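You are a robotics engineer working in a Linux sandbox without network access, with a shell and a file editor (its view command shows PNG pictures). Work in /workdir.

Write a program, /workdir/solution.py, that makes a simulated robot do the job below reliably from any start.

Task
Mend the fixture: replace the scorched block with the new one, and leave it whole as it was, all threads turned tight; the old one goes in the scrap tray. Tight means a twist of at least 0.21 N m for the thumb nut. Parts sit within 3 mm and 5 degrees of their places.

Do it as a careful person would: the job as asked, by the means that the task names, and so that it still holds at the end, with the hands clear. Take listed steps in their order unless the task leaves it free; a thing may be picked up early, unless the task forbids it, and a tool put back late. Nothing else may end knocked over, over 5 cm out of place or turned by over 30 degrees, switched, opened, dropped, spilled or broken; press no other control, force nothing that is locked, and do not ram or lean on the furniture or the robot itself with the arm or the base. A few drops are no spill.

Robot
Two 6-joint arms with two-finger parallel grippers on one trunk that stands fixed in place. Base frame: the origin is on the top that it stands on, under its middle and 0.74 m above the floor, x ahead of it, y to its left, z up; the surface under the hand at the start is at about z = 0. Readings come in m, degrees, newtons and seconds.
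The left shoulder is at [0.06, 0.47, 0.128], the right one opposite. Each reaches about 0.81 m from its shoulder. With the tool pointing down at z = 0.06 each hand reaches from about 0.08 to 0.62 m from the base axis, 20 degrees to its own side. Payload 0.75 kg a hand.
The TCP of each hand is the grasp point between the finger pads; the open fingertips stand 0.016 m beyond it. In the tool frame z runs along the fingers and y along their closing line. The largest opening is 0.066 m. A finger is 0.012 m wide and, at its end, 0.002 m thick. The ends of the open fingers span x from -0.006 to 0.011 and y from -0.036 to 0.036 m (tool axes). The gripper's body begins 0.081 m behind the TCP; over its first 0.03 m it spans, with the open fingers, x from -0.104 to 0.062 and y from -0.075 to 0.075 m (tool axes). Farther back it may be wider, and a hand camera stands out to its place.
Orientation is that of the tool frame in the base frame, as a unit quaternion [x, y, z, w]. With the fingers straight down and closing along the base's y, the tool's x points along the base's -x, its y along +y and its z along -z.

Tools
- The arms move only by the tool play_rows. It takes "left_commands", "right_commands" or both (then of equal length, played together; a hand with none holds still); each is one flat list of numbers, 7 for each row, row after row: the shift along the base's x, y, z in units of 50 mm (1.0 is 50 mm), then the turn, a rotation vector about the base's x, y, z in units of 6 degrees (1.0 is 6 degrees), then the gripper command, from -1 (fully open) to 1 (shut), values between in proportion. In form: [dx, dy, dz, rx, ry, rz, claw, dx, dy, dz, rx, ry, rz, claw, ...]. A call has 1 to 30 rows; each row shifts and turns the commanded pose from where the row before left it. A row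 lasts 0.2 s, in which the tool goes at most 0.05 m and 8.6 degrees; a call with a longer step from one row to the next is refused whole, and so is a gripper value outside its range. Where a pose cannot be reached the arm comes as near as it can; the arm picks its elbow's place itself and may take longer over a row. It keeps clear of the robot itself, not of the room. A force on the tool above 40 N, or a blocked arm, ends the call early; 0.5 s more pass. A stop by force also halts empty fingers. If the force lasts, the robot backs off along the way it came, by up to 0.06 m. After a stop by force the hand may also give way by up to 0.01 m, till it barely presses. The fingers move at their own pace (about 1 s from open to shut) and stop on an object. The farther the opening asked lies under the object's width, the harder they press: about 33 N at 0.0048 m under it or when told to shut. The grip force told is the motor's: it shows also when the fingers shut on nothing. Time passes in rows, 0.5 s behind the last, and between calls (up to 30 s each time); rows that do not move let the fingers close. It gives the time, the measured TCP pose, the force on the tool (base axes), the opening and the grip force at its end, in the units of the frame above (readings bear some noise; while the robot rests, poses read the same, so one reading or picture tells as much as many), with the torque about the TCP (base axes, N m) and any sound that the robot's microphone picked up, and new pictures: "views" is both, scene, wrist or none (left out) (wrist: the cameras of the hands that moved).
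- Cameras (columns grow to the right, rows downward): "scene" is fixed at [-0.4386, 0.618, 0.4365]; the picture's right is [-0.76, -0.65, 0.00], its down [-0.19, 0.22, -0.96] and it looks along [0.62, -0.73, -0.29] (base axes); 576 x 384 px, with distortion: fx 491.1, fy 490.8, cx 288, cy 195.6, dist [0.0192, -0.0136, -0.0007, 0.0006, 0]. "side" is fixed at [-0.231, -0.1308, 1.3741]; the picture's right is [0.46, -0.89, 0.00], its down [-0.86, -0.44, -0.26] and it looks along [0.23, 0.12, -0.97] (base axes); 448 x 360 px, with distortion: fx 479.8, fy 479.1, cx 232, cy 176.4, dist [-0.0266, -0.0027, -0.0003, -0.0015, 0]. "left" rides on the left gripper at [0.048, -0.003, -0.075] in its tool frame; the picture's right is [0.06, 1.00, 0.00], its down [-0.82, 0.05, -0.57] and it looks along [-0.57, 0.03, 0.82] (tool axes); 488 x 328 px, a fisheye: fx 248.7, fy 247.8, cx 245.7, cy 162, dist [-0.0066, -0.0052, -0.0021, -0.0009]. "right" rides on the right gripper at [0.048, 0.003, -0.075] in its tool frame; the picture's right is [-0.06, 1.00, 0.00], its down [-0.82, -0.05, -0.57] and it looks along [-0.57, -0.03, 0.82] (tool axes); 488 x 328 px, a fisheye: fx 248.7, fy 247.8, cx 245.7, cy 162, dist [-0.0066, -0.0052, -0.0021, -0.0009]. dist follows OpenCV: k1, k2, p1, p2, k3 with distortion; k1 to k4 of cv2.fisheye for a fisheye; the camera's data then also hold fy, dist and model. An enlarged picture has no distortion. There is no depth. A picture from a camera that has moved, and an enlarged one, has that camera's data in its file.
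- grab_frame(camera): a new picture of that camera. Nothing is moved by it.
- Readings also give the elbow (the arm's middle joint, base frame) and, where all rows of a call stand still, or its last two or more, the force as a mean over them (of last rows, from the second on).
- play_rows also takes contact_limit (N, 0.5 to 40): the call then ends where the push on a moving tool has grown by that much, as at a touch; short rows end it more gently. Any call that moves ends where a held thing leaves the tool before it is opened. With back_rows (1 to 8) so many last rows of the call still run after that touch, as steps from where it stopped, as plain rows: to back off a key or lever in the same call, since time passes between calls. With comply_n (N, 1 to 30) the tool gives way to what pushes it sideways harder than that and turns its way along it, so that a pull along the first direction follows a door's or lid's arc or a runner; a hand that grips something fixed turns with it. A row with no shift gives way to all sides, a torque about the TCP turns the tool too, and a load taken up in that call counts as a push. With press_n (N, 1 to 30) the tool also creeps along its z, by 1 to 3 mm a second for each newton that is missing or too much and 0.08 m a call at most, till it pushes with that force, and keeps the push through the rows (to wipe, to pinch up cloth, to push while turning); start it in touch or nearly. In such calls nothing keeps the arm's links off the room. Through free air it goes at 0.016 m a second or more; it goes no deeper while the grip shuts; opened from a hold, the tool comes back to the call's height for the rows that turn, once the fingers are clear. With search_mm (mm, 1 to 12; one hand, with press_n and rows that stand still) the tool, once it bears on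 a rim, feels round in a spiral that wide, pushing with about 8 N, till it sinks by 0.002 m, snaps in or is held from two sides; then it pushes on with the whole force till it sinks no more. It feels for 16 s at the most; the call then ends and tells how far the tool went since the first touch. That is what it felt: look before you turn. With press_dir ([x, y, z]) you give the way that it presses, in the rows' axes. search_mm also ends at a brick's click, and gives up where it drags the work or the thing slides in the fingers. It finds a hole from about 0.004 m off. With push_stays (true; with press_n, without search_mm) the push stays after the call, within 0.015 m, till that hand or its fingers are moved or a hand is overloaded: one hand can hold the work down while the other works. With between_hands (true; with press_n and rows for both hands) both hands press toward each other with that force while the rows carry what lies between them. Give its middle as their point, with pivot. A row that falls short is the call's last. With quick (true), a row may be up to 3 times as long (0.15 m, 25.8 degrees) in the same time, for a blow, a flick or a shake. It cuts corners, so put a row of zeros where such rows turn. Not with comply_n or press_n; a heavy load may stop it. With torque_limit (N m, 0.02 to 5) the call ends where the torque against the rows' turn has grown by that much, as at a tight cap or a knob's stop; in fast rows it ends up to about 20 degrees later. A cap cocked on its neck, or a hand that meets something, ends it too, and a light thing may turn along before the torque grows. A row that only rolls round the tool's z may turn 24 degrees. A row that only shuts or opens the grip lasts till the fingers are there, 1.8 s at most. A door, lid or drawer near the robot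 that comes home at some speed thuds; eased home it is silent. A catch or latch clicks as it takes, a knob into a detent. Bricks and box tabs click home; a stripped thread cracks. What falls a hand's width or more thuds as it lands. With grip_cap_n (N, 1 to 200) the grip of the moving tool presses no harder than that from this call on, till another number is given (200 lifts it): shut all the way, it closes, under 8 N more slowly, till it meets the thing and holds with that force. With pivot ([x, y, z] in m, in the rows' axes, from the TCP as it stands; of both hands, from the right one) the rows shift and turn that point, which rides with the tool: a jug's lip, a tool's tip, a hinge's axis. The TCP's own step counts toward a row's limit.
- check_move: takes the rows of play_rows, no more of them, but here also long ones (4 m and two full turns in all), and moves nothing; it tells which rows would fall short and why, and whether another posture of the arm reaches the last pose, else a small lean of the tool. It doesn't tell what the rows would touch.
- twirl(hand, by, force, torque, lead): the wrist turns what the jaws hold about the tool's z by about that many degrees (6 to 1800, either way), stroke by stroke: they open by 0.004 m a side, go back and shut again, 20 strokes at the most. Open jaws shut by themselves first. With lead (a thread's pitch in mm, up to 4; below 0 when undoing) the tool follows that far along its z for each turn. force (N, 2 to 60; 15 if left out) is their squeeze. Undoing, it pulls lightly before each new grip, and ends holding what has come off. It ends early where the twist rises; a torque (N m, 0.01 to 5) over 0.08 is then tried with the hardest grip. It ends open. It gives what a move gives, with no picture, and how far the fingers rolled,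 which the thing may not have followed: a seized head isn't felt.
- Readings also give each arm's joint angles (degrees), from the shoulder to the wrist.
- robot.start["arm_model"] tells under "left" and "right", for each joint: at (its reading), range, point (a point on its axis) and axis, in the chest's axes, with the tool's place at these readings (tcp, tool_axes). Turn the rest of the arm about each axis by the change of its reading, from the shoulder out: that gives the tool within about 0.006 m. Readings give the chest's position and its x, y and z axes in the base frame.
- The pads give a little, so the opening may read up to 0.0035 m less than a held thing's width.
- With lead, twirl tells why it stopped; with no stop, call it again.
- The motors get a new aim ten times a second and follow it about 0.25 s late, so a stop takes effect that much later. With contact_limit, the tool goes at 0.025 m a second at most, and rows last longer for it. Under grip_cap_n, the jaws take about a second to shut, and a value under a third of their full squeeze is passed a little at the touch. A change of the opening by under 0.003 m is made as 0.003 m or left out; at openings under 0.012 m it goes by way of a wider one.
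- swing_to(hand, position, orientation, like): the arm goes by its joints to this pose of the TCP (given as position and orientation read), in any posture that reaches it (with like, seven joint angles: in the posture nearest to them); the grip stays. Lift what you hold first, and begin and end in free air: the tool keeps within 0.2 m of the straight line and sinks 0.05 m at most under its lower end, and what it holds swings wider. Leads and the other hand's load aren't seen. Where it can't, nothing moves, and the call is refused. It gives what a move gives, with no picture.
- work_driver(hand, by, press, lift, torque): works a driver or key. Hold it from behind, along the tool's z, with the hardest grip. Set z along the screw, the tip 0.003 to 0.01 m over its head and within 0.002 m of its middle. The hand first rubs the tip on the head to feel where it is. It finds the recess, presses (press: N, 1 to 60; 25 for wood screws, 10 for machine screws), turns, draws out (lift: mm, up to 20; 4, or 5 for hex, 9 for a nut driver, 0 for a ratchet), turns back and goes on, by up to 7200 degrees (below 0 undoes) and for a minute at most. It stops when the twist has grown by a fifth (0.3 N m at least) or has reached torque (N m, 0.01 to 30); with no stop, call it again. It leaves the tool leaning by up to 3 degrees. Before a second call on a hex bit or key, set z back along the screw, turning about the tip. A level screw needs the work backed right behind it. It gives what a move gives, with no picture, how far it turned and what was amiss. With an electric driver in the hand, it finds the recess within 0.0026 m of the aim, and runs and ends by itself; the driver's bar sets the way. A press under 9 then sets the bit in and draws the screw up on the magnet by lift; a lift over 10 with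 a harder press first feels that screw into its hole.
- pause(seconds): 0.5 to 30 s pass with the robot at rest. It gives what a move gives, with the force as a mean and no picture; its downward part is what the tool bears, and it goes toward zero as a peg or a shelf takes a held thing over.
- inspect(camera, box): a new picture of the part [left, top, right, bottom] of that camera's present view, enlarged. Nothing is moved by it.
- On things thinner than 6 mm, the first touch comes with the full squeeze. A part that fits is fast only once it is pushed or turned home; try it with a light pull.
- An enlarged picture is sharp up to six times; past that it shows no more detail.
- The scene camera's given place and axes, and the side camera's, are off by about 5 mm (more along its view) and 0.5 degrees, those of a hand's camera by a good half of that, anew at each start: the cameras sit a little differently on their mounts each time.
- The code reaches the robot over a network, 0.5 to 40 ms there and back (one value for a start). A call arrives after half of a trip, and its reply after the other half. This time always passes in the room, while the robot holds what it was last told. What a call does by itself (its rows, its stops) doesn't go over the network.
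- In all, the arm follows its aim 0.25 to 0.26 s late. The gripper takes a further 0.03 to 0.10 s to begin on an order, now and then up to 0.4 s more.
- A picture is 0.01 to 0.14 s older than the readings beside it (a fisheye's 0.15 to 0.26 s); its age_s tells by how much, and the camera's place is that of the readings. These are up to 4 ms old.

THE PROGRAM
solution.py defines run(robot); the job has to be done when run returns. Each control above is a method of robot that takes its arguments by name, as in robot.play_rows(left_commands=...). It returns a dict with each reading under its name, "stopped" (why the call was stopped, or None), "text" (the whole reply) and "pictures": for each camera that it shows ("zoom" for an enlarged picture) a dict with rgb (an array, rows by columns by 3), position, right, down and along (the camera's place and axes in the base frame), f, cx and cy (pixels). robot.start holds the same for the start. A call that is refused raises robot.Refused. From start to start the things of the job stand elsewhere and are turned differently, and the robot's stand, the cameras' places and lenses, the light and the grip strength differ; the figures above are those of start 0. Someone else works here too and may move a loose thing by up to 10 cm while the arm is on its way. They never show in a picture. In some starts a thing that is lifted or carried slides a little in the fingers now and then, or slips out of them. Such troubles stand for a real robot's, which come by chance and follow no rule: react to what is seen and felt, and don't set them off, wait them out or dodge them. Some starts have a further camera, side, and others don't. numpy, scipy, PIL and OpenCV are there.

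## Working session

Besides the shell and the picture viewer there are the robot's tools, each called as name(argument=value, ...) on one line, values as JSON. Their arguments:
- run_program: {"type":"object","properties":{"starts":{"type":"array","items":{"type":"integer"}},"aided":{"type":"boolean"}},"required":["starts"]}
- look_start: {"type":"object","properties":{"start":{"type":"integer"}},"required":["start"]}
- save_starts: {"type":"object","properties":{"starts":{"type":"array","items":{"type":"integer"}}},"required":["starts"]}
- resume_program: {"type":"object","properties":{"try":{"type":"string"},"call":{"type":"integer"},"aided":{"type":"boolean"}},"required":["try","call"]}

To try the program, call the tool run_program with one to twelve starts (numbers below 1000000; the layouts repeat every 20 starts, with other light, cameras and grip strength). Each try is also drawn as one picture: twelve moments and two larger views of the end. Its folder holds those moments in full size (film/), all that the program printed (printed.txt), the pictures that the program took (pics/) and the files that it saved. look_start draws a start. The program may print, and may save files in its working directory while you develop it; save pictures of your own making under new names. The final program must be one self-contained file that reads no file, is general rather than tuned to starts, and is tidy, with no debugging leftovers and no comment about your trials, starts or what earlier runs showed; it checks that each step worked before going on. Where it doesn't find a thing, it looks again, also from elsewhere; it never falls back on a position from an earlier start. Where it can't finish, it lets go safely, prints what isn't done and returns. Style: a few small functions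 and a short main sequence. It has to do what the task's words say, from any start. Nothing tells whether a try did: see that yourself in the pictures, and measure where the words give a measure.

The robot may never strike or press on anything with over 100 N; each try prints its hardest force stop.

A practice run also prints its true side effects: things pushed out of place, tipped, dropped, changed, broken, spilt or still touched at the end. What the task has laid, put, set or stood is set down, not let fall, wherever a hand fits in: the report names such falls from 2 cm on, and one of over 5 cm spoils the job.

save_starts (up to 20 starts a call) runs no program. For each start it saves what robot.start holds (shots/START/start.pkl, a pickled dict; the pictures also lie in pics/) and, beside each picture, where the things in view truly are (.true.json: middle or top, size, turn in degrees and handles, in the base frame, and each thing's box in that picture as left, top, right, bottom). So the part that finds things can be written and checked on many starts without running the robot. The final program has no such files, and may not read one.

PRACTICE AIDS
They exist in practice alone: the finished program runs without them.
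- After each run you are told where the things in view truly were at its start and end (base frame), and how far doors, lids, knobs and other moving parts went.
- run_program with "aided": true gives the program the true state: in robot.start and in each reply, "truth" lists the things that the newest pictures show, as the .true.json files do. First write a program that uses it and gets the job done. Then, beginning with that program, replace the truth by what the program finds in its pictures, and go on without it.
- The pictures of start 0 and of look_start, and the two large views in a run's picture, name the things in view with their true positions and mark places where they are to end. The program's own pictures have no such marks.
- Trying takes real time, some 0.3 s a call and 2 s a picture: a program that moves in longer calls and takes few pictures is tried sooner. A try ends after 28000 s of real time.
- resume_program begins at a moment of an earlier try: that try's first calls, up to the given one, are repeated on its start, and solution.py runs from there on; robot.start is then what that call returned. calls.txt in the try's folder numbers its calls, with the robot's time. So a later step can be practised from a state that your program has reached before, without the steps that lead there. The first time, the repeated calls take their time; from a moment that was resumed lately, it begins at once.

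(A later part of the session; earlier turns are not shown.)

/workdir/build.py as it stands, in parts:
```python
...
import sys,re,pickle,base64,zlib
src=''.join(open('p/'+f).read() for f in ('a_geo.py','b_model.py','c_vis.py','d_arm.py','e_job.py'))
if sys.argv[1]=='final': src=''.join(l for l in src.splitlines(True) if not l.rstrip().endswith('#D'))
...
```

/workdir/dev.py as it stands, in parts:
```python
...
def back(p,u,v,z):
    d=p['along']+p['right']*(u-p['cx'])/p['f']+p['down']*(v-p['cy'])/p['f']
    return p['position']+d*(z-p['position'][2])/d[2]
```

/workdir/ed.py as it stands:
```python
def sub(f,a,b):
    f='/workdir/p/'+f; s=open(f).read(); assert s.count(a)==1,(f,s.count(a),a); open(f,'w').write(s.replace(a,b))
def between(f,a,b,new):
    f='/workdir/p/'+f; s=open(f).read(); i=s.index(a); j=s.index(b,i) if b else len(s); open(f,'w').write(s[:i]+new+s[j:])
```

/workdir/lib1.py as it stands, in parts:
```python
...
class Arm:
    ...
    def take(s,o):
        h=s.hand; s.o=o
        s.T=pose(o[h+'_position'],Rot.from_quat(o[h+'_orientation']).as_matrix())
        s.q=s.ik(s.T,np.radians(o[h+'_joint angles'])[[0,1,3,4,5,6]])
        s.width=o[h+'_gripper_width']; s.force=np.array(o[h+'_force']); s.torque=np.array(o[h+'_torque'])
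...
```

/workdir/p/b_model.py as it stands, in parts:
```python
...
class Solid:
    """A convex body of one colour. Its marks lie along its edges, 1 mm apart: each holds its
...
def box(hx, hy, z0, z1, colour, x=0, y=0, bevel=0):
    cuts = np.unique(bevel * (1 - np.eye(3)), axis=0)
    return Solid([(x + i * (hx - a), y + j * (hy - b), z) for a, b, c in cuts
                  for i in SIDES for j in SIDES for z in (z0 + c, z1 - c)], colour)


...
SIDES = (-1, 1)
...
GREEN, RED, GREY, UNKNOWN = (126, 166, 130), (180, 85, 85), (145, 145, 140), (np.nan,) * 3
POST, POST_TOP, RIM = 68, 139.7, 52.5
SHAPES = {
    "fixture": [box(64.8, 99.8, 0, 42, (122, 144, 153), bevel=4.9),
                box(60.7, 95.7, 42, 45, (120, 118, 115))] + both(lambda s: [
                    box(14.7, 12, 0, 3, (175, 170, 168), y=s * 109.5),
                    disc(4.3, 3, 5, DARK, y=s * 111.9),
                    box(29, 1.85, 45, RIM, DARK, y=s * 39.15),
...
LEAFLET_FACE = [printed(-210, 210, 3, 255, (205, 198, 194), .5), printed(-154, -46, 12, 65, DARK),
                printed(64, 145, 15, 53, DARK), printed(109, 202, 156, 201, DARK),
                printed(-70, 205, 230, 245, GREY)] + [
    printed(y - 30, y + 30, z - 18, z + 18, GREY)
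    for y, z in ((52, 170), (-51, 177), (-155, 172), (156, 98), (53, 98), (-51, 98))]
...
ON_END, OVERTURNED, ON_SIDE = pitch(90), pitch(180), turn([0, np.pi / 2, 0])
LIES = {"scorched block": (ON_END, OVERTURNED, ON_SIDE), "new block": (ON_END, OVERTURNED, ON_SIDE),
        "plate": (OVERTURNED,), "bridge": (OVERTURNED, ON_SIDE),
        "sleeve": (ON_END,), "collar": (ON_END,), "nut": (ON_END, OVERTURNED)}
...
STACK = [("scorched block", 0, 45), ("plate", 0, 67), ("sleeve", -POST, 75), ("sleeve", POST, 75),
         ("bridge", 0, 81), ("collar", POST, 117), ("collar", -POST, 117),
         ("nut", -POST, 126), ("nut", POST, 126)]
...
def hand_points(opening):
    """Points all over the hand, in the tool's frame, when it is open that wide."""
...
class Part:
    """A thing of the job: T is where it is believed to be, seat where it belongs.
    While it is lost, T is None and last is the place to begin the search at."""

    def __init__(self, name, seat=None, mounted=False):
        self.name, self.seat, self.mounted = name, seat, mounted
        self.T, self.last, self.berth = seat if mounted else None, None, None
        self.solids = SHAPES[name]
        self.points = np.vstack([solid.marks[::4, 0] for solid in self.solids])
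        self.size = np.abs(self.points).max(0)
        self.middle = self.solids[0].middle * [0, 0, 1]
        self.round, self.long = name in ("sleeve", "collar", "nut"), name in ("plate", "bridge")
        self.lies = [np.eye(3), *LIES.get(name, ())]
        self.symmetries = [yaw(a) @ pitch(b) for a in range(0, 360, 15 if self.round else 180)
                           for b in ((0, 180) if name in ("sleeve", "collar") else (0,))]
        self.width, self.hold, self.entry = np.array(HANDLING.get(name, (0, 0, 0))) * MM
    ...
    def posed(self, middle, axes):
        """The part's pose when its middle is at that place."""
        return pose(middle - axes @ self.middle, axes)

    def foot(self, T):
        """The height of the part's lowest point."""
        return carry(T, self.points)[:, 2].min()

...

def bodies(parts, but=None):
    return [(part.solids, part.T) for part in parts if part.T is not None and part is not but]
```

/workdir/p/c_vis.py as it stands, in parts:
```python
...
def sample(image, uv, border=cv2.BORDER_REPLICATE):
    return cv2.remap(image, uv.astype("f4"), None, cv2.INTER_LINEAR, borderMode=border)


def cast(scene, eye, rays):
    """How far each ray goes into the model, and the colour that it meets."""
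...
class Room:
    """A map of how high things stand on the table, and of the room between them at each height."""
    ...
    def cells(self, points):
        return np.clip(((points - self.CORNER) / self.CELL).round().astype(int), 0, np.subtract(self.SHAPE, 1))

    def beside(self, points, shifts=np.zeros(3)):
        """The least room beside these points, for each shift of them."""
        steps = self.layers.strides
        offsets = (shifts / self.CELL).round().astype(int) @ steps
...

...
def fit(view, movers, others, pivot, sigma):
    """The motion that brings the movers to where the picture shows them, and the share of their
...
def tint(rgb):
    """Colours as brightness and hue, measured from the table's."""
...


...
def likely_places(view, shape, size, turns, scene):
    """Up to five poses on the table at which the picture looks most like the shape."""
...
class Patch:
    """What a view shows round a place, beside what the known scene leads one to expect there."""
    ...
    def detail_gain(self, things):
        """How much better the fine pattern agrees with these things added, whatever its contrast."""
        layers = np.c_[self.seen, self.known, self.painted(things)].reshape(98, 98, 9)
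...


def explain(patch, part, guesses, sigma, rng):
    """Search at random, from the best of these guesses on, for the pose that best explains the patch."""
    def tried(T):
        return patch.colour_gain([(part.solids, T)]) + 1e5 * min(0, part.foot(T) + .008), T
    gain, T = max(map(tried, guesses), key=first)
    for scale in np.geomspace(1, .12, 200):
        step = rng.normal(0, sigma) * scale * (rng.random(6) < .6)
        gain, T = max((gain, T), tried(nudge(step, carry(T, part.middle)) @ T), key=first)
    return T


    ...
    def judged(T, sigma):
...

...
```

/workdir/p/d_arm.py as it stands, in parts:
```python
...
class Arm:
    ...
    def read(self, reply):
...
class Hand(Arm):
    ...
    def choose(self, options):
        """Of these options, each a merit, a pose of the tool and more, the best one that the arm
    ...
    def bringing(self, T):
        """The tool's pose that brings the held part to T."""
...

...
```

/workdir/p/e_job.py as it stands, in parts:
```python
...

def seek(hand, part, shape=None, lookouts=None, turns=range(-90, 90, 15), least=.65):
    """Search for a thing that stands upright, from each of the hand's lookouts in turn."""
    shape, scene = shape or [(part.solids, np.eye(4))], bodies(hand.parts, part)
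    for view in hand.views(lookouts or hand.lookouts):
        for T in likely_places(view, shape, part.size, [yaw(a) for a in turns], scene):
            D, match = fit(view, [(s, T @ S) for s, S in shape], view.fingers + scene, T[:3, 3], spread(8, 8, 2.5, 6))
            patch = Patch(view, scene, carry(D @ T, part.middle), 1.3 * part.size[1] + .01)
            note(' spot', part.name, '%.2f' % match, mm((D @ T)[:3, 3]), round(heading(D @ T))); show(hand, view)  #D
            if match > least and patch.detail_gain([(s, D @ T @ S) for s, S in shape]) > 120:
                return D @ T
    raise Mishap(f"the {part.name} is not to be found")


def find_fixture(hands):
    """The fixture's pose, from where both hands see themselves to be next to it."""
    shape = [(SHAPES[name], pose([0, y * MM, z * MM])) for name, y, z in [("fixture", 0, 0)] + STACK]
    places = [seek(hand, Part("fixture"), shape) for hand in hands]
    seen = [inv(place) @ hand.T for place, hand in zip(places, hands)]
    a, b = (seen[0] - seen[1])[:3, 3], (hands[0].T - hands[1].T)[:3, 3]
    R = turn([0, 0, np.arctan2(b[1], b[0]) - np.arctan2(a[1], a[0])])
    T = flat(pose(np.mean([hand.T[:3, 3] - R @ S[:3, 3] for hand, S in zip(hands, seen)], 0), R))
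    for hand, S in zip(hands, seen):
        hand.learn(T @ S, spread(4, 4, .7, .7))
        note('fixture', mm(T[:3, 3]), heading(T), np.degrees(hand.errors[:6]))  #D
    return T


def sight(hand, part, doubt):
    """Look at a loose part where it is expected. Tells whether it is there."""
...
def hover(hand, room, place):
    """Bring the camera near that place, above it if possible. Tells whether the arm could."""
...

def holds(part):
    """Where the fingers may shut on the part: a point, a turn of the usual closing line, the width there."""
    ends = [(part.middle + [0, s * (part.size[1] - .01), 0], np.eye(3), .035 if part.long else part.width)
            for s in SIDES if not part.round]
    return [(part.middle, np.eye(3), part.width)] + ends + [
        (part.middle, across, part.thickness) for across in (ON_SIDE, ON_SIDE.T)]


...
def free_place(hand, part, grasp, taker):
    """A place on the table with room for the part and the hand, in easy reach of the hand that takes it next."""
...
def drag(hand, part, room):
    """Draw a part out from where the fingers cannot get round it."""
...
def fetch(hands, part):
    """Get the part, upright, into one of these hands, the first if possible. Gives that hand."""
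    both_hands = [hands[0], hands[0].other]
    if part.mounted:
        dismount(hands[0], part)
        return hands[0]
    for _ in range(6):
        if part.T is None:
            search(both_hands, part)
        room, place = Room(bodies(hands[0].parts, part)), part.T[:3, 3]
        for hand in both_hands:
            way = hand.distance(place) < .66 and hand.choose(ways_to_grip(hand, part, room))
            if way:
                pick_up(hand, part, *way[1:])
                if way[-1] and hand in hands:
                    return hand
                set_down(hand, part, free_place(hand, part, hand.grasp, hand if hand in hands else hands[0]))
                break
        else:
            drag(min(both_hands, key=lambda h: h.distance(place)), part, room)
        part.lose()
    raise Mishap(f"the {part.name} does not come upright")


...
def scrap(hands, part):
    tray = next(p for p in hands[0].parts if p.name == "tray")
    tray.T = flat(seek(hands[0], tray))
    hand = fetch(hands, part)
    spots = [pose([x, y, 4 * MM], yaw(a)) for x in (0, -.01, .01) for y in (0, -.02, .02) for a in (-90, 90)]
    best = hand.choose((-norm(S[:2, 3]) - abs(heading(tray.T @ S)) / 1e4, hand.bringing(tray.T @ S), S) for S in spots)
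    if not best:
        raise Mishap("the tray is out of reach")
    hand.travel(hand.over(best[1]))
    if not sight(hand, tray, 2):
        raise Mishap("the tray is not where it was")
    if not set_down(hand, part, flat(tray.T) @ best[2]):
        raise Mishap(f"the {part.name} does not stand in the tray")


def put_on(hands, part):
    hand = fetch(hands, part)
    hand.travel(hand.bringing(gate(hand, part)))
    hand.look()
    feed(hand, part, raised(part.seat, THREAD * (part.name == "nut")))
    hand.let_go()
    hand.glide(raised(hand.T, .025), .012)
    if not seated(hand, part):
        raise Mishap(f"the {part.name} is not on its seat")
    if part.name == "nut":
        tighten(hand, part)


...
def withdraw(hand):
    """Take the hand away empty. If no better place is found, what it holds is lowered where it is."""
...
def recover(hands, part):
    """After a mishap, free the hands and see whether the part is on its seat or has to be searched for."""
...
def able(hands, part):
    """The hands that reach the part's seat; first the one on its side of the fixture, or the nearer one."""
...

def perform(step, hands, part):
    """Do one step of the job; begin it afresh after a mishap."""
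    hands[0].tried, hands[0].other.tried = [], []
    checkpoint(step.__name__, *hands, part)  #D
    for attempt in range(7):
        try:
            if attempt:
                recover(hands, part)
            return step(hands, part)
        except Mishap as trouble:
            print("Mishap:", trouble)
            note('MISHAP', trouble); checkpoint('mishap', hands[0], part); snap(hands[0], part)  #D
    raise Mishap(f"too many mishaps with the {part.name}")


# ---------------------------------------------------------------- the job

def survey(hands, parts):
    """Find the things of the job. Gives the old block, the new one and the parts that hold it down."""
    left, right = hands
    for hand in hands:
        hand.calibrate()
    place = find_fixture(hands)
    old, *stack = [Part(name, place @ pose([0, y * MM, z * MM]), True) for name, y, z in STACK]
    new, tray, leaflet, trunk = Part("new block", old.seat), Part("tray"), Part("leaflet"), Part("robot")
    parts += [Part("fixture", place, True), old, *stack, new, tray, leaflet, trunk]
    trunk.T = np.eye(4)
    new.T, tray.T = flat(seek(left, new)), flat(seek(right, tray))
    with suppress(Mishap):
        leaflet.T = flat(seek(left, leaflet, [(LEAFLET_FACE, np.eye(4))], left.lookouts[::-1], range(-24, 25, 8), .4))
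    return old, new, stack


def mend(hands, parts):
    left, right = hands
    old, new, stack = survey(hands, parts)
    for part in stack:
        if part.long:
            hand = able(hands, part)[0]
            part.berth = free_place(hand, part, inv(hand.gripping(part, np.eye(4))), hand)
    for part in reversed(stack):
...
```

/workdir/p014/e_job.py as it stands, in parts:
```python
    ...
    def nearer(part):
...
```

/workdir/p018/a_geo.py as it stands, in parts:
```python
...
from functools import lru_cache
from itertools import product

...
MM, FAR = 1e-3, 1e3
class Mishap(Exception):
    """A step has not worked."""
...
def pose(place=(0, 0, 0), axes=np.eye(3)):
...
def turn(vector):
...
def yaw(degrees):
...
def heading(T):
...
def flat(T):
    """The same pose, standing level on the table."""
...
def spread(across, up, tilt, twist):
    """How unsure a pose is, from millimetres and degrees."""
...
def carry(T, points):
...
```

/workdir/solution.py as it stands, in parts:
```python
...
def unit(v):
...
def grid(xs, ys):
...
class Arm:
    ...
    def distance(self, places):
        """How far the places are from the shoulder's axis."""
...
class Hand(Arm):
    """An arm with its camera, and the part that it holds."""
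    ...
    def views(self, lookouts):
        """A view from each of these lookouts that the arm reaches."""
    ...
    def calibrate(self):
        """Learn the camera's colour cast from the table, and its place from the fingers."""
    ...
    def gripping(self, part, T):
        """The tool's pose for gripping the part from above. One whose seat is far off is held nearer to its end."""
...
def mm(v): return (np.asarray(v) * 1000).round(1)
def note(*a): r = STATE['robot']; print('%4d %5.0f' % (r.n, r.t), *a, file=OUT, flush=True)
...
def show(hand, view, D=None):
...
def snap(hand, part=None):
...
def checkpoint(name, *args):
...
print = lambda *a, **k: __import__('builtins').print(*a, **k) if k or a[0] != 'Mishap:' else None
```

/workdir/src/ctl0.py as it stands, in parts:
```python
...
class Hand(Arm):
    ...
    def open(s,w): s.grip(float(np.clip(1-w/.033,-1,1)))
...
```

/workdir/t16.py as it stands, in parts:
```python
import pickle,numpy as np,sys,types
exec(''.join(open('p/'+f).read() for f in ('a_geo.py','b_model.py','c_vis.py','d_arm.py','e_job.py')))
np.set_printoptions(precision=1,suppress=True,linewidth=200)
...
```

```bash
cd /workdir; python3 sm.py 020 scorched | grep FAILED; python3 sm.py 020 new | grep FAILED; python3 sm.py 020 plate | grep FAILED; echo; grep -A1 "DRAG" runs/020*/out.txt | grep -v "^--" | cut -c15-130; grep -h MISHAP runs/020*/out.txt | cut -c19-70 | sort | uniq -c | sort -rn
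```

```text
461 @773 (222,-251,20 t180) gr-3.2/45 (7,-137,43 t93) FAILED 62s (8,-133,35 t90)
468 @438 (61,-46,23 t90) (34,-91,23 t90) gr-1.3/4 (-5,-265,41 t132) (-13,-265,18 t163) gr-3.4/27 (-6,-263,35 t111) (-17,-301,16 t180) gr-3.3/42 (-5,-234,46 t97) (-11,-233,35 t90) gr-1.1/0 (-8,-256,51 t48) (-13,-260,16 t0) @723 (94,-250,16 t0) FAILED 37s
477 @450 (167,-128,18 t4) gr-2.4/31 (64,-239,26 t3) @543 (87,-311,19 t141) gr-4.2/45 (69,-226,43 t117) (74,-193,16 t180) gr-3.6/22 (84,-231,46 t115) (82,-253,16 t180) gr-3.4/42 !670 right hand has met something gr-3.5/21 (63,-251,45 t117) (63,-285,16 t180) gr-3.3/34 (64,-220,45 t104) (58,-222,35 t90) FAILED 258s
462 @1004 (278,131,16 t180) gl-3.2/42 (98,214,49 t96) (100,210,35 t90) gl-1.1/0 (66,192,51 t48) (69,183,16 t0) @1138 (80,29,16 t180) gl-5.0/22 (70,186,51 t117) (61,195,16 t180) gl-3.1/41 (106,223,47 t97) (107,220,35 t90) gl-1.1/0 (77,209,50 t48) (79,202,16 t0) FAILED 230s
462 @374 (55,-91,28 t90) !523  is not to be found !669  is not to be found !815  is not to be found FAILED 384s

461/out.txt: 564   655 DRAG [30. 52.  0.]
461/out.txt- 565   655     truth scorched block [0.059, 0.066, 0.024] -54.0 87 [0.0, 0.048]
461/out.txt: 586   677 DRAGGED
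461/out.txt- 587   677     truth scorched block [0.058, 0.082, 0.023] -59.0 90 [0.0, 0.046]
463/out.txt: 540   645 DRAG [ 15.5 -58.    0. ]
463/out.txt- 541   645     truth scorched block [0.174, -0.243, 0.02] -145.0 0 [0.004, 0.035]
463/out.txt: 560   668 DRAGGED
463/out.txt- 561   668     truth scorched block [0.19, -0.298, 0.019] -145.0 0 [0.004, 0.035]
468/out.txt: 503   617 DRAG [-30. -52.   0.]
468/out.txt- 504   617     truth scorched block [0.061, -0.046, 0.023] -92.0 90 [0.0, 0.046]
468/out.txt: 526   640 DRAGGED
468/out.txt- 527   640     truth scorched block [0.034, -0.091, 0.023] -92.0 90 [0.0, 0.046]
468/out.txt: 792   957 DRAG [-15.5  58.    0. ]
468/out.txt- 793   957     truth new block [0.066, 0.042, 0.023] 109.0 90 [0.0, 0.046]
468/out.txt: 814   979 DRAGGED
468/out.txt- 815   979     truth new block [0.051, 0.094, 0.023] 107.0 90 [0.0, 0.046]
470/out.txt: 652   743 DRAG [15.5 58.   0. ]
470/out.txt- 653   743     truth new block [0.075, 0.055, 0.019] 121.0 141 [-0.007, 0.046]
470/out.txt: 677   767 DRAGGED
470/out.txt- 678   767     truth new block [0.099, 0.105, 0.016] 102.0 180 [0.0, 0.031]
475/out.txt: 768   888 DRAG [-0. 60.  0.]
475/out.txt- 769   888     truth scorched block [0.099, -0.335, 0.016] -5.0 180 [0.0, 0.031]
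475/out.txt: 789   912 DRAGGED
475/out.txt- 790   912     truth scorched block [0.102, -0.274, 0.015] -5.0 180 [0.0, 0.031]
479/out.txt: 697   807 DRAG [15.5 58.   0. ]
479/out.txt- 698   807     truth scorched block [0.174, -0.281, 0.02] -13.0 180 [0.004, 0.035]
479/out.txt: 717   830 DRAGGED
479/out.txt- 718   830     truth scorched block [0.191, -0.222, 0.019] -13.0 180 [0.004, 0.035]
     58 practice drop
      3 the right hand has met something
      3 the plate is not to be found
      2 the new block is not where it was
      1 the plate is not where it was
      1 the left hand has met something
      1 stopped in row 9 (right hand): the held thing left t
      1 stopped in row 8 (right hand): the held thing left t
      1 stopped in row 8 (left hand): the held thing left th
      1 stopped in row 7 (left hand): the held thing left th
      1 stopped in row 4 (left hand): the held thing left th
      1 stopped in row 3 (right hand): the held thing left t
```

```bash
cd /workdir; cat > tmp/e1.py <<'E'
from ed import *
sub('b_model.py','''"plate": (OVERTURNED,),''','''"plate": (OVERTURNED, ON_SIDE),''')
sub('e_job.py','''    return [(part.middle, np.eye(3), part.width)] + ends + [
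        (part.middle, across, part.thickness) for across in (ON_SIDE, ON_SIDE.T)]''','''    solid = part.middle + [.022 * (part.name == "plate"), 0, 0]  # the plate has a window in its middle
    faces = [(solid, across, part.thickness) for across in (ON_SIDE, ON_SIDE.T)]
    return [(part.middle, np.eye(3), part.width)] + ends + faces''')
E
PYTHONPATH=. python3 tmp/e1.py; grep "identify plate" runs/020_start462/out.txt | head -12 | cut -c1-120
sed -i "s/^for d,n in .*/for d,n in [(sys.argv[1],int(a)) for a in sys.argv[2:]]:/" t40.py; OMP_NUM_THREADS=1 python3 t40.py 020_start462 $(grep "identify plate" runs/020_start462/out.txt | head -8 | awk '{print $1}')
```

```text
 386   472  identify plate match 0.35 gain 184 [ 56.8 -83.   20.5] tilt 63 from [  74.9 -137.7    4. ]
 394   478  identify plate match 0.29 gain 26 [  12.  -105.3    5.9] tilt 179 from [ 46. -82.   4.]
 402   485  identify plate match 0.43 gain 242 [ 36.1 -67.8   0.8] tilt 178 from [ 58. -46.   4.]
 410   492  identify plate match 0.39 gain 3 [ -10.4 -129.9   -2.6] tilt 168 from [  10. -172.    4.]
 418   498  identify plate match 0.79 gain 315 [ 36.4 -83.4   9.4] tilt 162 from [ 22. -98.   4.]
 423   503  identify plate match 0.07 gain -167 [  14.8 -105.5   -0.4] tilt 177 from [ 36.4 -83.4   9.4]
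 431   510  identify plate match 0.58 gain 73 [  23.9 -112.9   10.9] tilt 133 from [ 36. -94.   4.]
 439   517  identify plate match 0.16 gain -5 [ 17.5 -99.4   1.8] tilt 179 from [  32. -144.    4.]
 463   538  identify plate match 0.23 gain -65 [ 20.7 -96.8  20.8] tilt 179 from [  74.9 -137.7    4. ]
 485   553  identify plate match 0.14 gain -91 [119.2 -93.3  -1.2] tilt 0 from [  92. -106.    4.]
 505   568  identify plate match 0.35 gain 87 [  59.2 -114.9   10.6] tilt 179 from [  60. -120.    4.]
 532   594  identify plate match 0.50 gain 167 [ 36.3 -90.8   2.1] tilt 139 from [  74.9 -137.7    4. ]
runs/020_start462 386 [  74.9 -137.7    4. ] False []
runs/020_start462 394 [ 46. -82.   4.] (array([ 49.9, -94.7,  29.1]), 90) []
runs/020_start462 402 [ 58. -46.   4.] (array([ 49.2, -90.7,  26.7]), 90) []
runs/020_start462 410 [  10. -172.    4.] (array([ 50.7, -96.1,  34.2]), 89) []
runs/020_start462 418 [ 22. -98.   4.] (array([ 50.5, -92.4,  29.9]), 90) []
runs/020_start462 423 [ 36.4 -83.4   9.4] False []
runs/020_start462 431 [ 36. -94.   4.] False []
runs/020_start462 439 [  32. -144.    4.] False []
```

View /workdir/tmp/m.png

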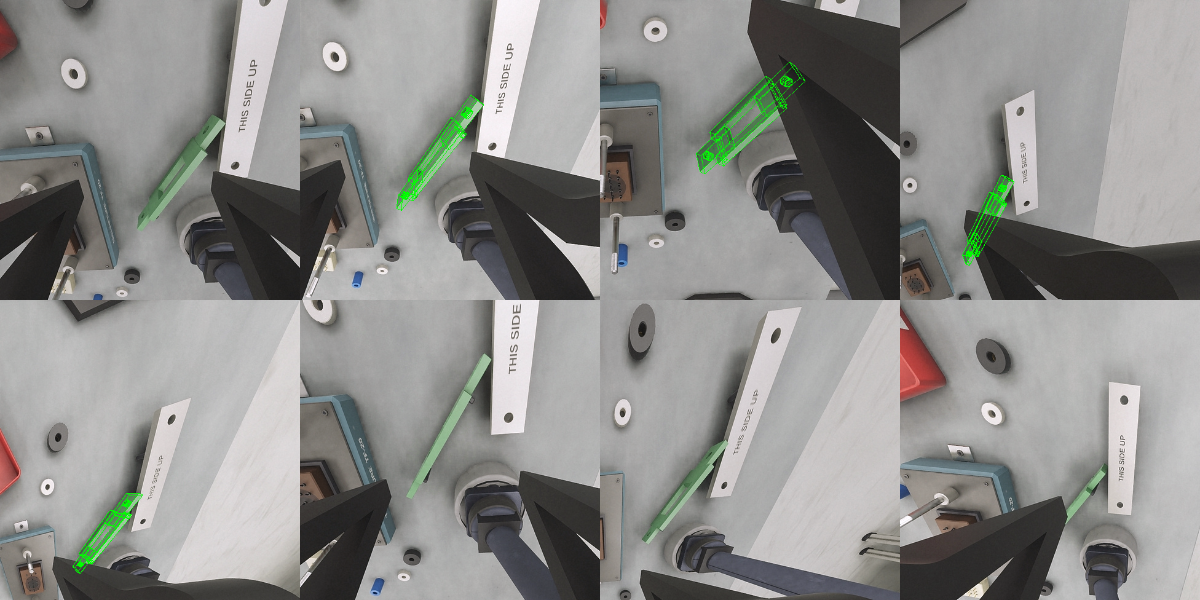

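```bash
cd /workdir; cp -r p p020; cat > tmp/e1.py <<'E'
from ed import *
between('e_job.py','def seek(','def find_fixture','''def seek(hands, part, shape=None, turns=range(-90, 90, 15), least=.65, order=1):
    """Search for a thing that stands upright, from each lookout of each of these hands in turn."""
    shape, scene = shape or [(part.solids, np.eye(4))], bodies(hands[0].parts, part)
    for view in chain(*(hand.views(hand.lookouts[::order]) for hand in hands)):
        for T in likely_places(view, shape, part.size, [yaw(a) for a in turns], scene):
            D, match = fit(view, placed(shape, T), view.fingers + scene, T[:3, 3], spread(8, 8, 2.5, 6))
            patch = Patch(view, scene, carry(D @ T, part.middle), 1.3 * part.size[1] + .01)
            note(' spot', part.name, '%.2f' % match, mm((D @ T)[:3, 3]), round(heading(D @ T))); show(hands[0], view)  #D
            if match > least and patch.detail_gain(placed(shape, D @ T)) > 120:
                return D @ T
    raise Mishap(f"the {part.name} is not to be found")


''')
sub('a_geo.py','from itertools import product','from itertools import chain, product')
sub('b_model.py','''def bodies(parts, but=None):
''','''def placed(shape, T):
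    return [(solids, T @ S) for solids, S in shape]


def bodies(parts, but=None):
    """The model of the scene: the solids and the pose of each part whose place is known."""
''')
sub('c_vis.py','[(s, T @ S) for s, S in shape]','placed(shape, T)')
sub('e_job.py','seek(hand, Part("fixture"), shape)','seek([hand], Part("fixture"), shape)')
sub('e_job.py','seek(hands[0], tray)','seek(hands, tray)')
sub('e_job.py','''def put_on(''','''def check_on(hands, part):
    """See that the scrapped part still lies in the tray; if not, put it back."""
    hand, room = hands[0], Room(bodies(hands[0].parts, part))
    if part.T is None or hover(hand, room, part.T[:3, 3]) and not sight(hand, part, 3):
        scrap(hands, part)


def put_on(''')
sub('e_job.py','drag(min(both_hands, key=lambda h: h.distance(place)), part, room)','drag(nearer(both_hands, part), part, room)')
sub('e_job.py','''def holds(part):''','''def nearer(hands, part):
    return min(hands, key=lambda hand: hand.distance(part.T[:3, 3]))


def holds(part):''')
between('e_job.py','def perform(',None,'''def perform(step, hands, part):
    """Do one step of the job; begin it afresh after a mishap."""
    hands[0].tried, hands[0].other.tried = [], []
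    checkpoint(step.__name__, *hands, part)  #D
    for attempt in range(7):
        try:
            if attempt:
                recover(hands, part)
            return step(hands, part)
        except Mishap as trouble:
            print("Mishap:", trouble)
            note('MISHAP', trouble); checkpoint('mishap', hands[0], part); snap(hands[0], part)  #D
    raise Mishap(f"too many mishaps with the {part.name}")


# ---------------------------------------------------------------- the job

def survey(hands, old, new, stack):
    """Find the things of the job. Gives the tray."""
    fixture, tray, leaflet, trunk = (Part(name) for name in ("fixture", "tray", "leaflet", "robot"))
    for hand in hands:
        hand.calibrate()
    place = find_fixture(hands)
    for part in [fixture, old] + stack:
        part.seat = place @ part.seat
        part.T, part.mounted = part.seat, True
    new.seat, trunk.T = old.seat, np.eye(4)
    hands[0].parts.extend([fixture, old, *stack, new, tray, leaflet, trunk])
    new.T = flat(seek(hands, new))
    tray.T = flat(seek(hands[::-1], tray))
    with suppress(Mishap):
        leaflet.T = flat(seek(hands[:1], leaflet, [(LEAFLET_FACE, np.eye(4))], range(-24, 25, 8), .4, -1))
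    return tray


def share_out(hands, old, new, stack, tray):
    """Say which hands handle each part, and keep places on the table free for the long ones."""
    for part in stack:
        part.hands = able(hands, part)
        if part.long:
            hand = part.hands[0]
            part.berth = free_place(hand, part, inv(hand.gripping(part, np.eye(4))), hand)
    old.hands, hand = [nearer(hands, tray)], nearer(hands, new)
    new.hands = [hand] + [other for other in able(hands, new) if other is not hand]


def run(robot):
    parts = []
    hands = left, right = [Hand(robot, name, parts) for name in ("left", "right")]
    left.other, right.other = right, left
    STATE.update(hands=hands)  #D
    new, old, *stack = [Part(*entry) for entry in [("new block",)] + STACK]
    steps = ([(take_off, part) for part in reversed(stack)] + [(scrap, old), (put_on, new)]
             + [(put_on, part) for part in stack] + [(check_on, old)])
    try:
        tray = survey(hands, old, new, stack)
        share_out(hands, old, new, stack, tray)
        while steps:
            perform(*steps[0])
            del steps[0]
    except (Mishap, robot.Refused) as trouble:
        print("Giving up:", trouble)
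        for step, part in steps:
            print("Not done:", step.__name__.replace("_", " "), "the", part.name)
        note('FAILED', trouble)  #D
    for hand in sorted(hands, key=lambda h: -norm(h.T - h.home)):
        withdraw(hand)
    snap(hands[0])  #D
''')
sub('e_job.py','''def perform(step, hands, part):
    """Do one step of the job; begin it afresh after a mishap."""
''','''def perform(step, part):
    """Do one step of the job; begin it afresh after a mishap."""
    hands = part.hands
''')
sub('b_model.py','''    """A thing of the job: T is where it is believed to be, seat where it belongs.
    While it is lost, T is None and last is the place to begin the search at."""

    def __init__(self, name, seat=None, mounted=False):
        self.name, self.seat, self.mounted = name, seat, mounted
        self.T, self.last, self.berth = seat if mounted else None, None, None
''','''    """A thing of the job: T is where it is believed to be, seat where it belongs, berth a place
    kept free for it. While it is lost, T is None and last is the place to begin the search at."""

    def __init__(self, name, y=0, z=0):
        self.name, self.seat, self.mounted = name, pose([0, y * MM, z * MM]), False
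        self.T, self.last, self.berth, self.hands = None, None, None, []
''')
sub('e_job.py','''def find_fixture(hands):
    """The fixture's pose, from where both hands see themselves to be next to it."""
    shape = [(SHAPES[name], pose([0, y * MM, z * MM])) for name, y, z in [("fixture", 0, 0)] + STACK]
    places = [seek([hand], Part("fixture"), shape) for hand in hands]
''','''def find_fixture(hands, members):
    """The fixture's pose, from where both hands see themselves to be next to it."""
    places = [seek([hand], members[0], [(part.solids, part.seat) for part in members]) for hand in hands]
''')
sub('e_job.py','''    place = find_fixture(hands)
    for part in [fixture, old] + stack:
''','''    members = [fixture, old] + stack
    place = find_fixture(hands, members)
    for part in members:
''')
sub('e_job.py','extend([fixture, old, *stack, new, tray, leaflet, trunk])','extend(members + [new, tray, leaflet, trunk])')
E
PYTHONPATH=. python3 tmp/e1.py; python3 build.py final; awk 'length>110{print FILENAME": "FNR": "length": "$0}' solution.py | cut -c13-; python3 -m pyflakes solution.py 2>&1 | head
```

```text
1440 lines
 144: 111:     return Solid([(.728 * z - 96.5 - x, y, z) for x in (0, proud) for y in (y0, y1) for z in (z0, z1)], colour)
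 167: 112:         Solid([(17 * np.cos(a), 25 * np.sin(a), z) for a in np.radians(range(0, 360, 20)) for z in (21, 21.82)],
 184: 112:     "leaflet": [Solid([(x, y, z) for y in (-215, 215) for x, z in ((-102, 0), (102, 0), (102, 275))], UNKNOWN)],
 187: 112:                       box(80, 45, 0, 35, UNKNOWN, -60, s * 470), box(100, 300, -1, 1, UNKNOWN, -260, s * 300)]),
 228: 123:     palm = [layer(x0, x1, -y, y, z, n) for x0, x1, y in ((-39, 33, 75), (-104, 62, 28)) for z, n in ((-79, 14), (-145, 5))]
 324: 112:         self.tops = np.maximum(eye[2] - cast(scene, eye, unit(grid(xs, ys) - eye))[0], 0).reshape(len(ys), -1).T
 327: 114:             self.layers[..., k] = cv2.distanceTransform((self.tops < z).astype("u1"), cv2.DIST_L2, 3).clip(0, 255)
 330: 111:         return np.clip(((points - self.CORNER) / self.CELL).round().astype(int), 0, np.subtract(self.SHAPE, 1))
 336: 115:         return self.layers.take(np.add.outer(offsets, self.cells(points) @ steps), mode="clip").min(-1) * self.CELL
 465: 113:     low, high = (s * cv2.resize(cv2.dilate(np.nan_to_num(s * model, nan=9).reshape(n // 4, -1, 3), near), (n, n))
 469: 111:     tints -= cv2.blur(tints * bare[..., None], (120, 120)) / (cv2.blur(1. * bare, (120, 120))[..., None] + .02)
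 511: 113:         if score > .2 and all(norm((T - P)[:3, 3]) > .6 * size[1] * abs(T[:, 0] @ P[:, 0]) ** 2 for P in places):
 525: 114:         self.seen = tint(sample(cv2.GaussianBlur(view.image, (0, 0), .3 + .3 * norm(uv[1] - uv[0])), uv[None])[0])
 541: 127:         ripples = (cv2.GaussianBlur(layers, (3, 3), 1) - cv2.GaussianBlur(layers, (7, 7), 2.5)).reshape(-1, 3, 3) * [1, .5, .5]
 543: 112:         return np.nansum(((added - without) * seen).sum(0) - .2 * (norm(added, axis=0) - norm(without, axis=0)))
 574: 113:     found += [judged(part.posed(carry(best, part.middle), best[:3, :3] @ turn(np.pi * axis)), spread(1, 2, 1, 1))
 833: 113:             if len(self.tried) < patience and not any(norm((goal - T) * [1, 1, 1, 8]) < .13 for T in self.tried):
 909: 116:         """The tool's pose for gripping the part from above. One whose seat is far off is held nearer to its end."""
 971: 113:     best = hand.choose((ease, T) for ease, T in options if room.beside(carry(T, hand_points(hand.width))) > .015)
 1053: 124:     for symmetry, (k, (point, across, span)), skew in product(part.symmetries, enumerate(holds(part)), range(-180, 180, 6)):
 1064: 130:         cost = (not proper) * (1.5 + max(0, tilt - settles) / 30) + lean / 100 + norm(axes - hand.facing) / 10 + 4 * abs(point[1])
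 1087: 113:     """A place on the table with room for the part and the hand, in easy reach of the hand that takes it next."""
 1091: 114:     cost = .03 * norm(places - part.seat[:3, 3], axis=1) + .15 * np.maximum(0, np.abs(places[:, 0] - .125) - .135)
 1300: 119:     best = hand.choose((-norm(S[:2, 3]) - abs(heading(tray.T @ S)) / 1e4, hand.bringing(tray.T @ S), S) for S in spots)
python3.13: No module named pyflakes
```

```bash
cd /workdir; cat > tmp/e1.py <<'E'
from ed import *
B,C,D,E='b_model.py','c_vis.py','d_arm.py','e_job.py'
sub(B,'''    return Solid([(.728 * z - 96.5 - x, y, z) for x in (0, proud) for y in (y0, y1) for z in (z0, z1)], colour)''','''    return Solid([(.728 * z - 96.5 - x, y, z) for x, y, z in product((0, proud), (y0, y1), (z0, z1))], colour)''')
sub(B,''' + [
        Solid([(17 * np.cos(a), 25 * np.sin(a), z) for a in np.radians(range(0, 360, 20)) for z in (21, 21.82)],
              (98, 88, 84), blurred=True)],''',''' + [SCORCH],''')
sub(B,'''SHAPES = {
''','''SCORCH = Solid([(17 * np.cos(a), 25 * np.sin(a), z) for a in np.radians(range(0, 360, 20))
                for z in (21, 21.82)], (98, 88, 84), blurred=True)
SHAPES = {
''')
sub(B,'''[Solid([(x, y, z) for y in (-215, 215) for x, z in ((-102, 0), (102, 0), (102, 275))], UNKNOWN)],''','''[Solid([(x, y, z) for y in (-215, 215)
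                       for x, z in ((-102, 0), (102, 0), (102, 275))], UNKNOWN)],''')
sub(B,'''UNKNOWN, -60, s * 470), box(''','''UNKNOWN, -60, s * 470),
                      box(''')
sub(B,'''(-104, 62, 28)) for z, n''','''(-104, 62, 28))
            for z, n''')
sub(C,'''        self.tops = np.maximum(eye[2] - cast(scene, eye, unit(grid(xs, ys) - eye))[0], 0).reshape(len(ys), -1).T
''','''        depth, _ = cast(scene, eye, unit(grid(xs, ys) - eye))
        self.tops = np.maximum(eye[2] - depth, 0).reshape(len(ys), -1).T
''')
sub(C,'''            self.layers[..., k] = cv2.distanceTransform((self.tops < z).astype("u1"), cv2.DIST_L2, 3).clip(0, 255)
''','''            free = (self.tops < z).astype("u1")
            self.layers[..., k] = cv2.distanceTransform(free, cv2.DIST_L2, 3).clip(0, 255)
''')
sub(C,'''        return np.clip(((points - self.CORNER) / self.CELL).round().astype(int), 0, np.subtract(self.SHAPE, 1))''','''        return ((points - self.CORNER) / self.CELL).round().astype(int).clip(0, np.subtract(self.SHAPE, 1))''')
sub(C,'''        return self.layers.take(np.add.outer(offsets, self.cells(points) @ steps), mode="clip").min(-1) * self.CELL''','''        cells = np.add.outer(offsets, self.cells(points) @ steps)
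        return self.layers.take(cells, mode="clip").min(-1) * self.CELL''')
sub(C,'''    low, high = (s * cv2.resize(cv2.dilate(np.nan_to_num(s * model, nan=9).reshape(n // 4, -1, 3), near), (n, n))
                 for s in SIDES)
''','''    model = model.reshape(n // 4, -1, 3)
    low, high = (s * cv2.resize(cv2.dilate(np.nan_to_num(s * model, nan=9), near), (n, n)) for s in SIDES)
''')
sub(C,'''    tints -= cv2.blur(tints * bare[..., None], (120, 120)) / (cv2.blur(1. * bare, (120, 120))[..., None] + .02)
''','''    share = cv2.blur(1. * bare, (120, 120)) + .02
    tints -= cv2.blur(tints * bare[..., None], (120, 120)) / share[..., None]
''')
sub(C,'''        if score > .2 and all(norm((T - P)[:3, 3]) > .6 * size[1] * abs(T[:, 0] @ P[:, 0]) ** 2 for P in places):
''','''        apart = (norm((T - P)[:3, 3]) > .6 * size[1] * (T[:, 0] @ P[:, 0]) ** 2 for P in places)
        if score > .2 and all(apart):
''')
sub(C,'''        self.seen = tint(sample(cv2.GaussianBlur(view.image, (0, 0), .3 + .3 * norm(uv[1] - uv[0])), uv[None])[0])
''','''        image = cv2.GaussianBlur(view.image, (0, 0), .3 + .3 * norm(uv[1] - uv[0]))
        self.seen = tint(sample(image, uv[None])[0])
''')
between(C,'        ripples = (cv2.Gau','\n\ndef explain','''        ripples = cv2.GaussianBlur(layers, (3, 3), 1) - cv2.GaussianBlur(layers, (7, 7), 2.5)
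        ripples = ripples.reshape(-1, 3, 3) * [1, .5, .5]
        seen, without, added = (ripples / np.hypot(norm(ripples, axis=2), .025)[..., None]).transpose(1, 2, 0)
        busier = norm(added, axis=0) - norm(without, axis=0)
        return np.nansum(((added - without) * seen).sum(0) - .2 * busier)
''')
sub(C,'''    found += [judged(part.posed(carry(best, part.middle), best[:3, :3] @ turn(np.pi * axis)), spread(1, 2, 1, 1))
              for axis in np.eye(3)]
''','''    found += [judged(part.turned(best, turn(np.pi * axis)), spread(1, 2, 1, 1)) for axis in np.eye(3)]
''')
sub(B,'''    def foot(self, T):''','''    def turned(self, T, R):
        """The part's pose after a turn about its own middle and axes."""
        return T @ self.posed(self.middle, R)

    def foot(self, T):''')
sub(D,'''            if len(self.tried) < patience and not any(norm((goal - T) * [1, 1, 1, 8]) < .13 for T in self.tried):
''','''            if len(self.tried) < patience and all(norm((goal - T) * [1, 1, 1, 8]) > .13 for T in self.tried):
''')
sub(D,'''"""The tool's pose for gripping the part from above. One whose seat is far off is held nearer to its end."""''','''"""The tool's pose for gripping the part from above; nearer to its end if its seat is far off."""''')
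sub(E,'''    best = hand.choose((ease, T) for ease, T in options if room.beside(carry(T, hand_points(hand.width))) > .015)
''','''    body = hand_points(hand.width)
    best = hand.choose((ease, T) for ease, T in options if room.beside(carry(T, body)) > .015)
''')
sub(E,'''    for symmetry, (k, (point, across, span)), skew in product(part.symmetries, enumerate(holds(part)), range(-180, 180, 6)):
        T = part.posed(carry(part.T, part.middle), part.T[:3, :3] @ symmetry)
''','''    poses = [part.turned(part.T, symmetry) for symmetry in part.symmetries]
    for T, (k, (point, across, span)), skew in product(poses, enumerate(holds(part)), range(-180, 180, 6)):
''')
sub(E,''' / 30) + lean / 100 + norm(axes''',''' / 30)
        cost += lean / 100 + norm(axes''')
sub(E,'''"""A place on the table with room for the part and the hand, in easy reach of the hand that takes it next."""''','''"""A place on the table with room for the part and the hand, in easy reach of the next taker."""''')
sub(E,''', axis=1) + .15 * np.maximum''',''', axis=1)
    cost += .15 * np.maximum''')
sub(E,'''hand.bringing(tray.T @ S), S) for S in spots)''','''hand.bringing(tray.T @ S), S)
                       for S in spots)''')
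E
PYTHONPATH=. python3 tmp/e1.py; python3 build.py final; awk 'length>110{print FNR": "length": "$0}' solution.py
python3 - <<'E'
import ast,builtins
s=open('/workdir/solution.py').read(); t=ast.parse(s)
st={n.id for n in ast.walk(t) if isinstance(n,ast.Name) and isinstance(n.ctx,ast.Store)}|{n.name for n in ast.walk(t) if isinstance(n,(ast.FunctionDef,ast.ClassDef,ast.ExceptHandler))}|{n.arg for n in ast.walk(t) if isinstance(n,ast.arg)}|{a.asname or a.name for n in ast.walk(t) if isinstance(n,(ast.Import,ast.ImportFrom)) for a in n.names}
ld={n.id for n in ast.walk(t) if isinstance(n,ast.Name) and isinstance(n.ctx,ast.Load)}; at={n.attr for n in ast.walk(t) if isinstance(n,ast.Attribute)}
print('undefined',ld-st-set(dir(builtins))); print('unused',st-ld-at)
E
grep -n -A5 "def examine" solution.py; grep -n -A3 "len(places)\|all(apart)" solution.py; cp solution.py tmp/final_a.py; python3 build.py dev
```

```text
1458 lines
undefined set()
unused {None, '_', 'run'}
992:def examine(hand, part, room, place):
993-    """The part's pose if a close look shows it near that place; otherwise None."""
994-    view = hand.close_up(place, 2 * part.size[1])
995-    return identify(view, room, part, place)
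996-
997-
523:        if score > .2 and all(apart):
524-            places.append(T)
525-    return places[:5]
526-
1547 lines
```

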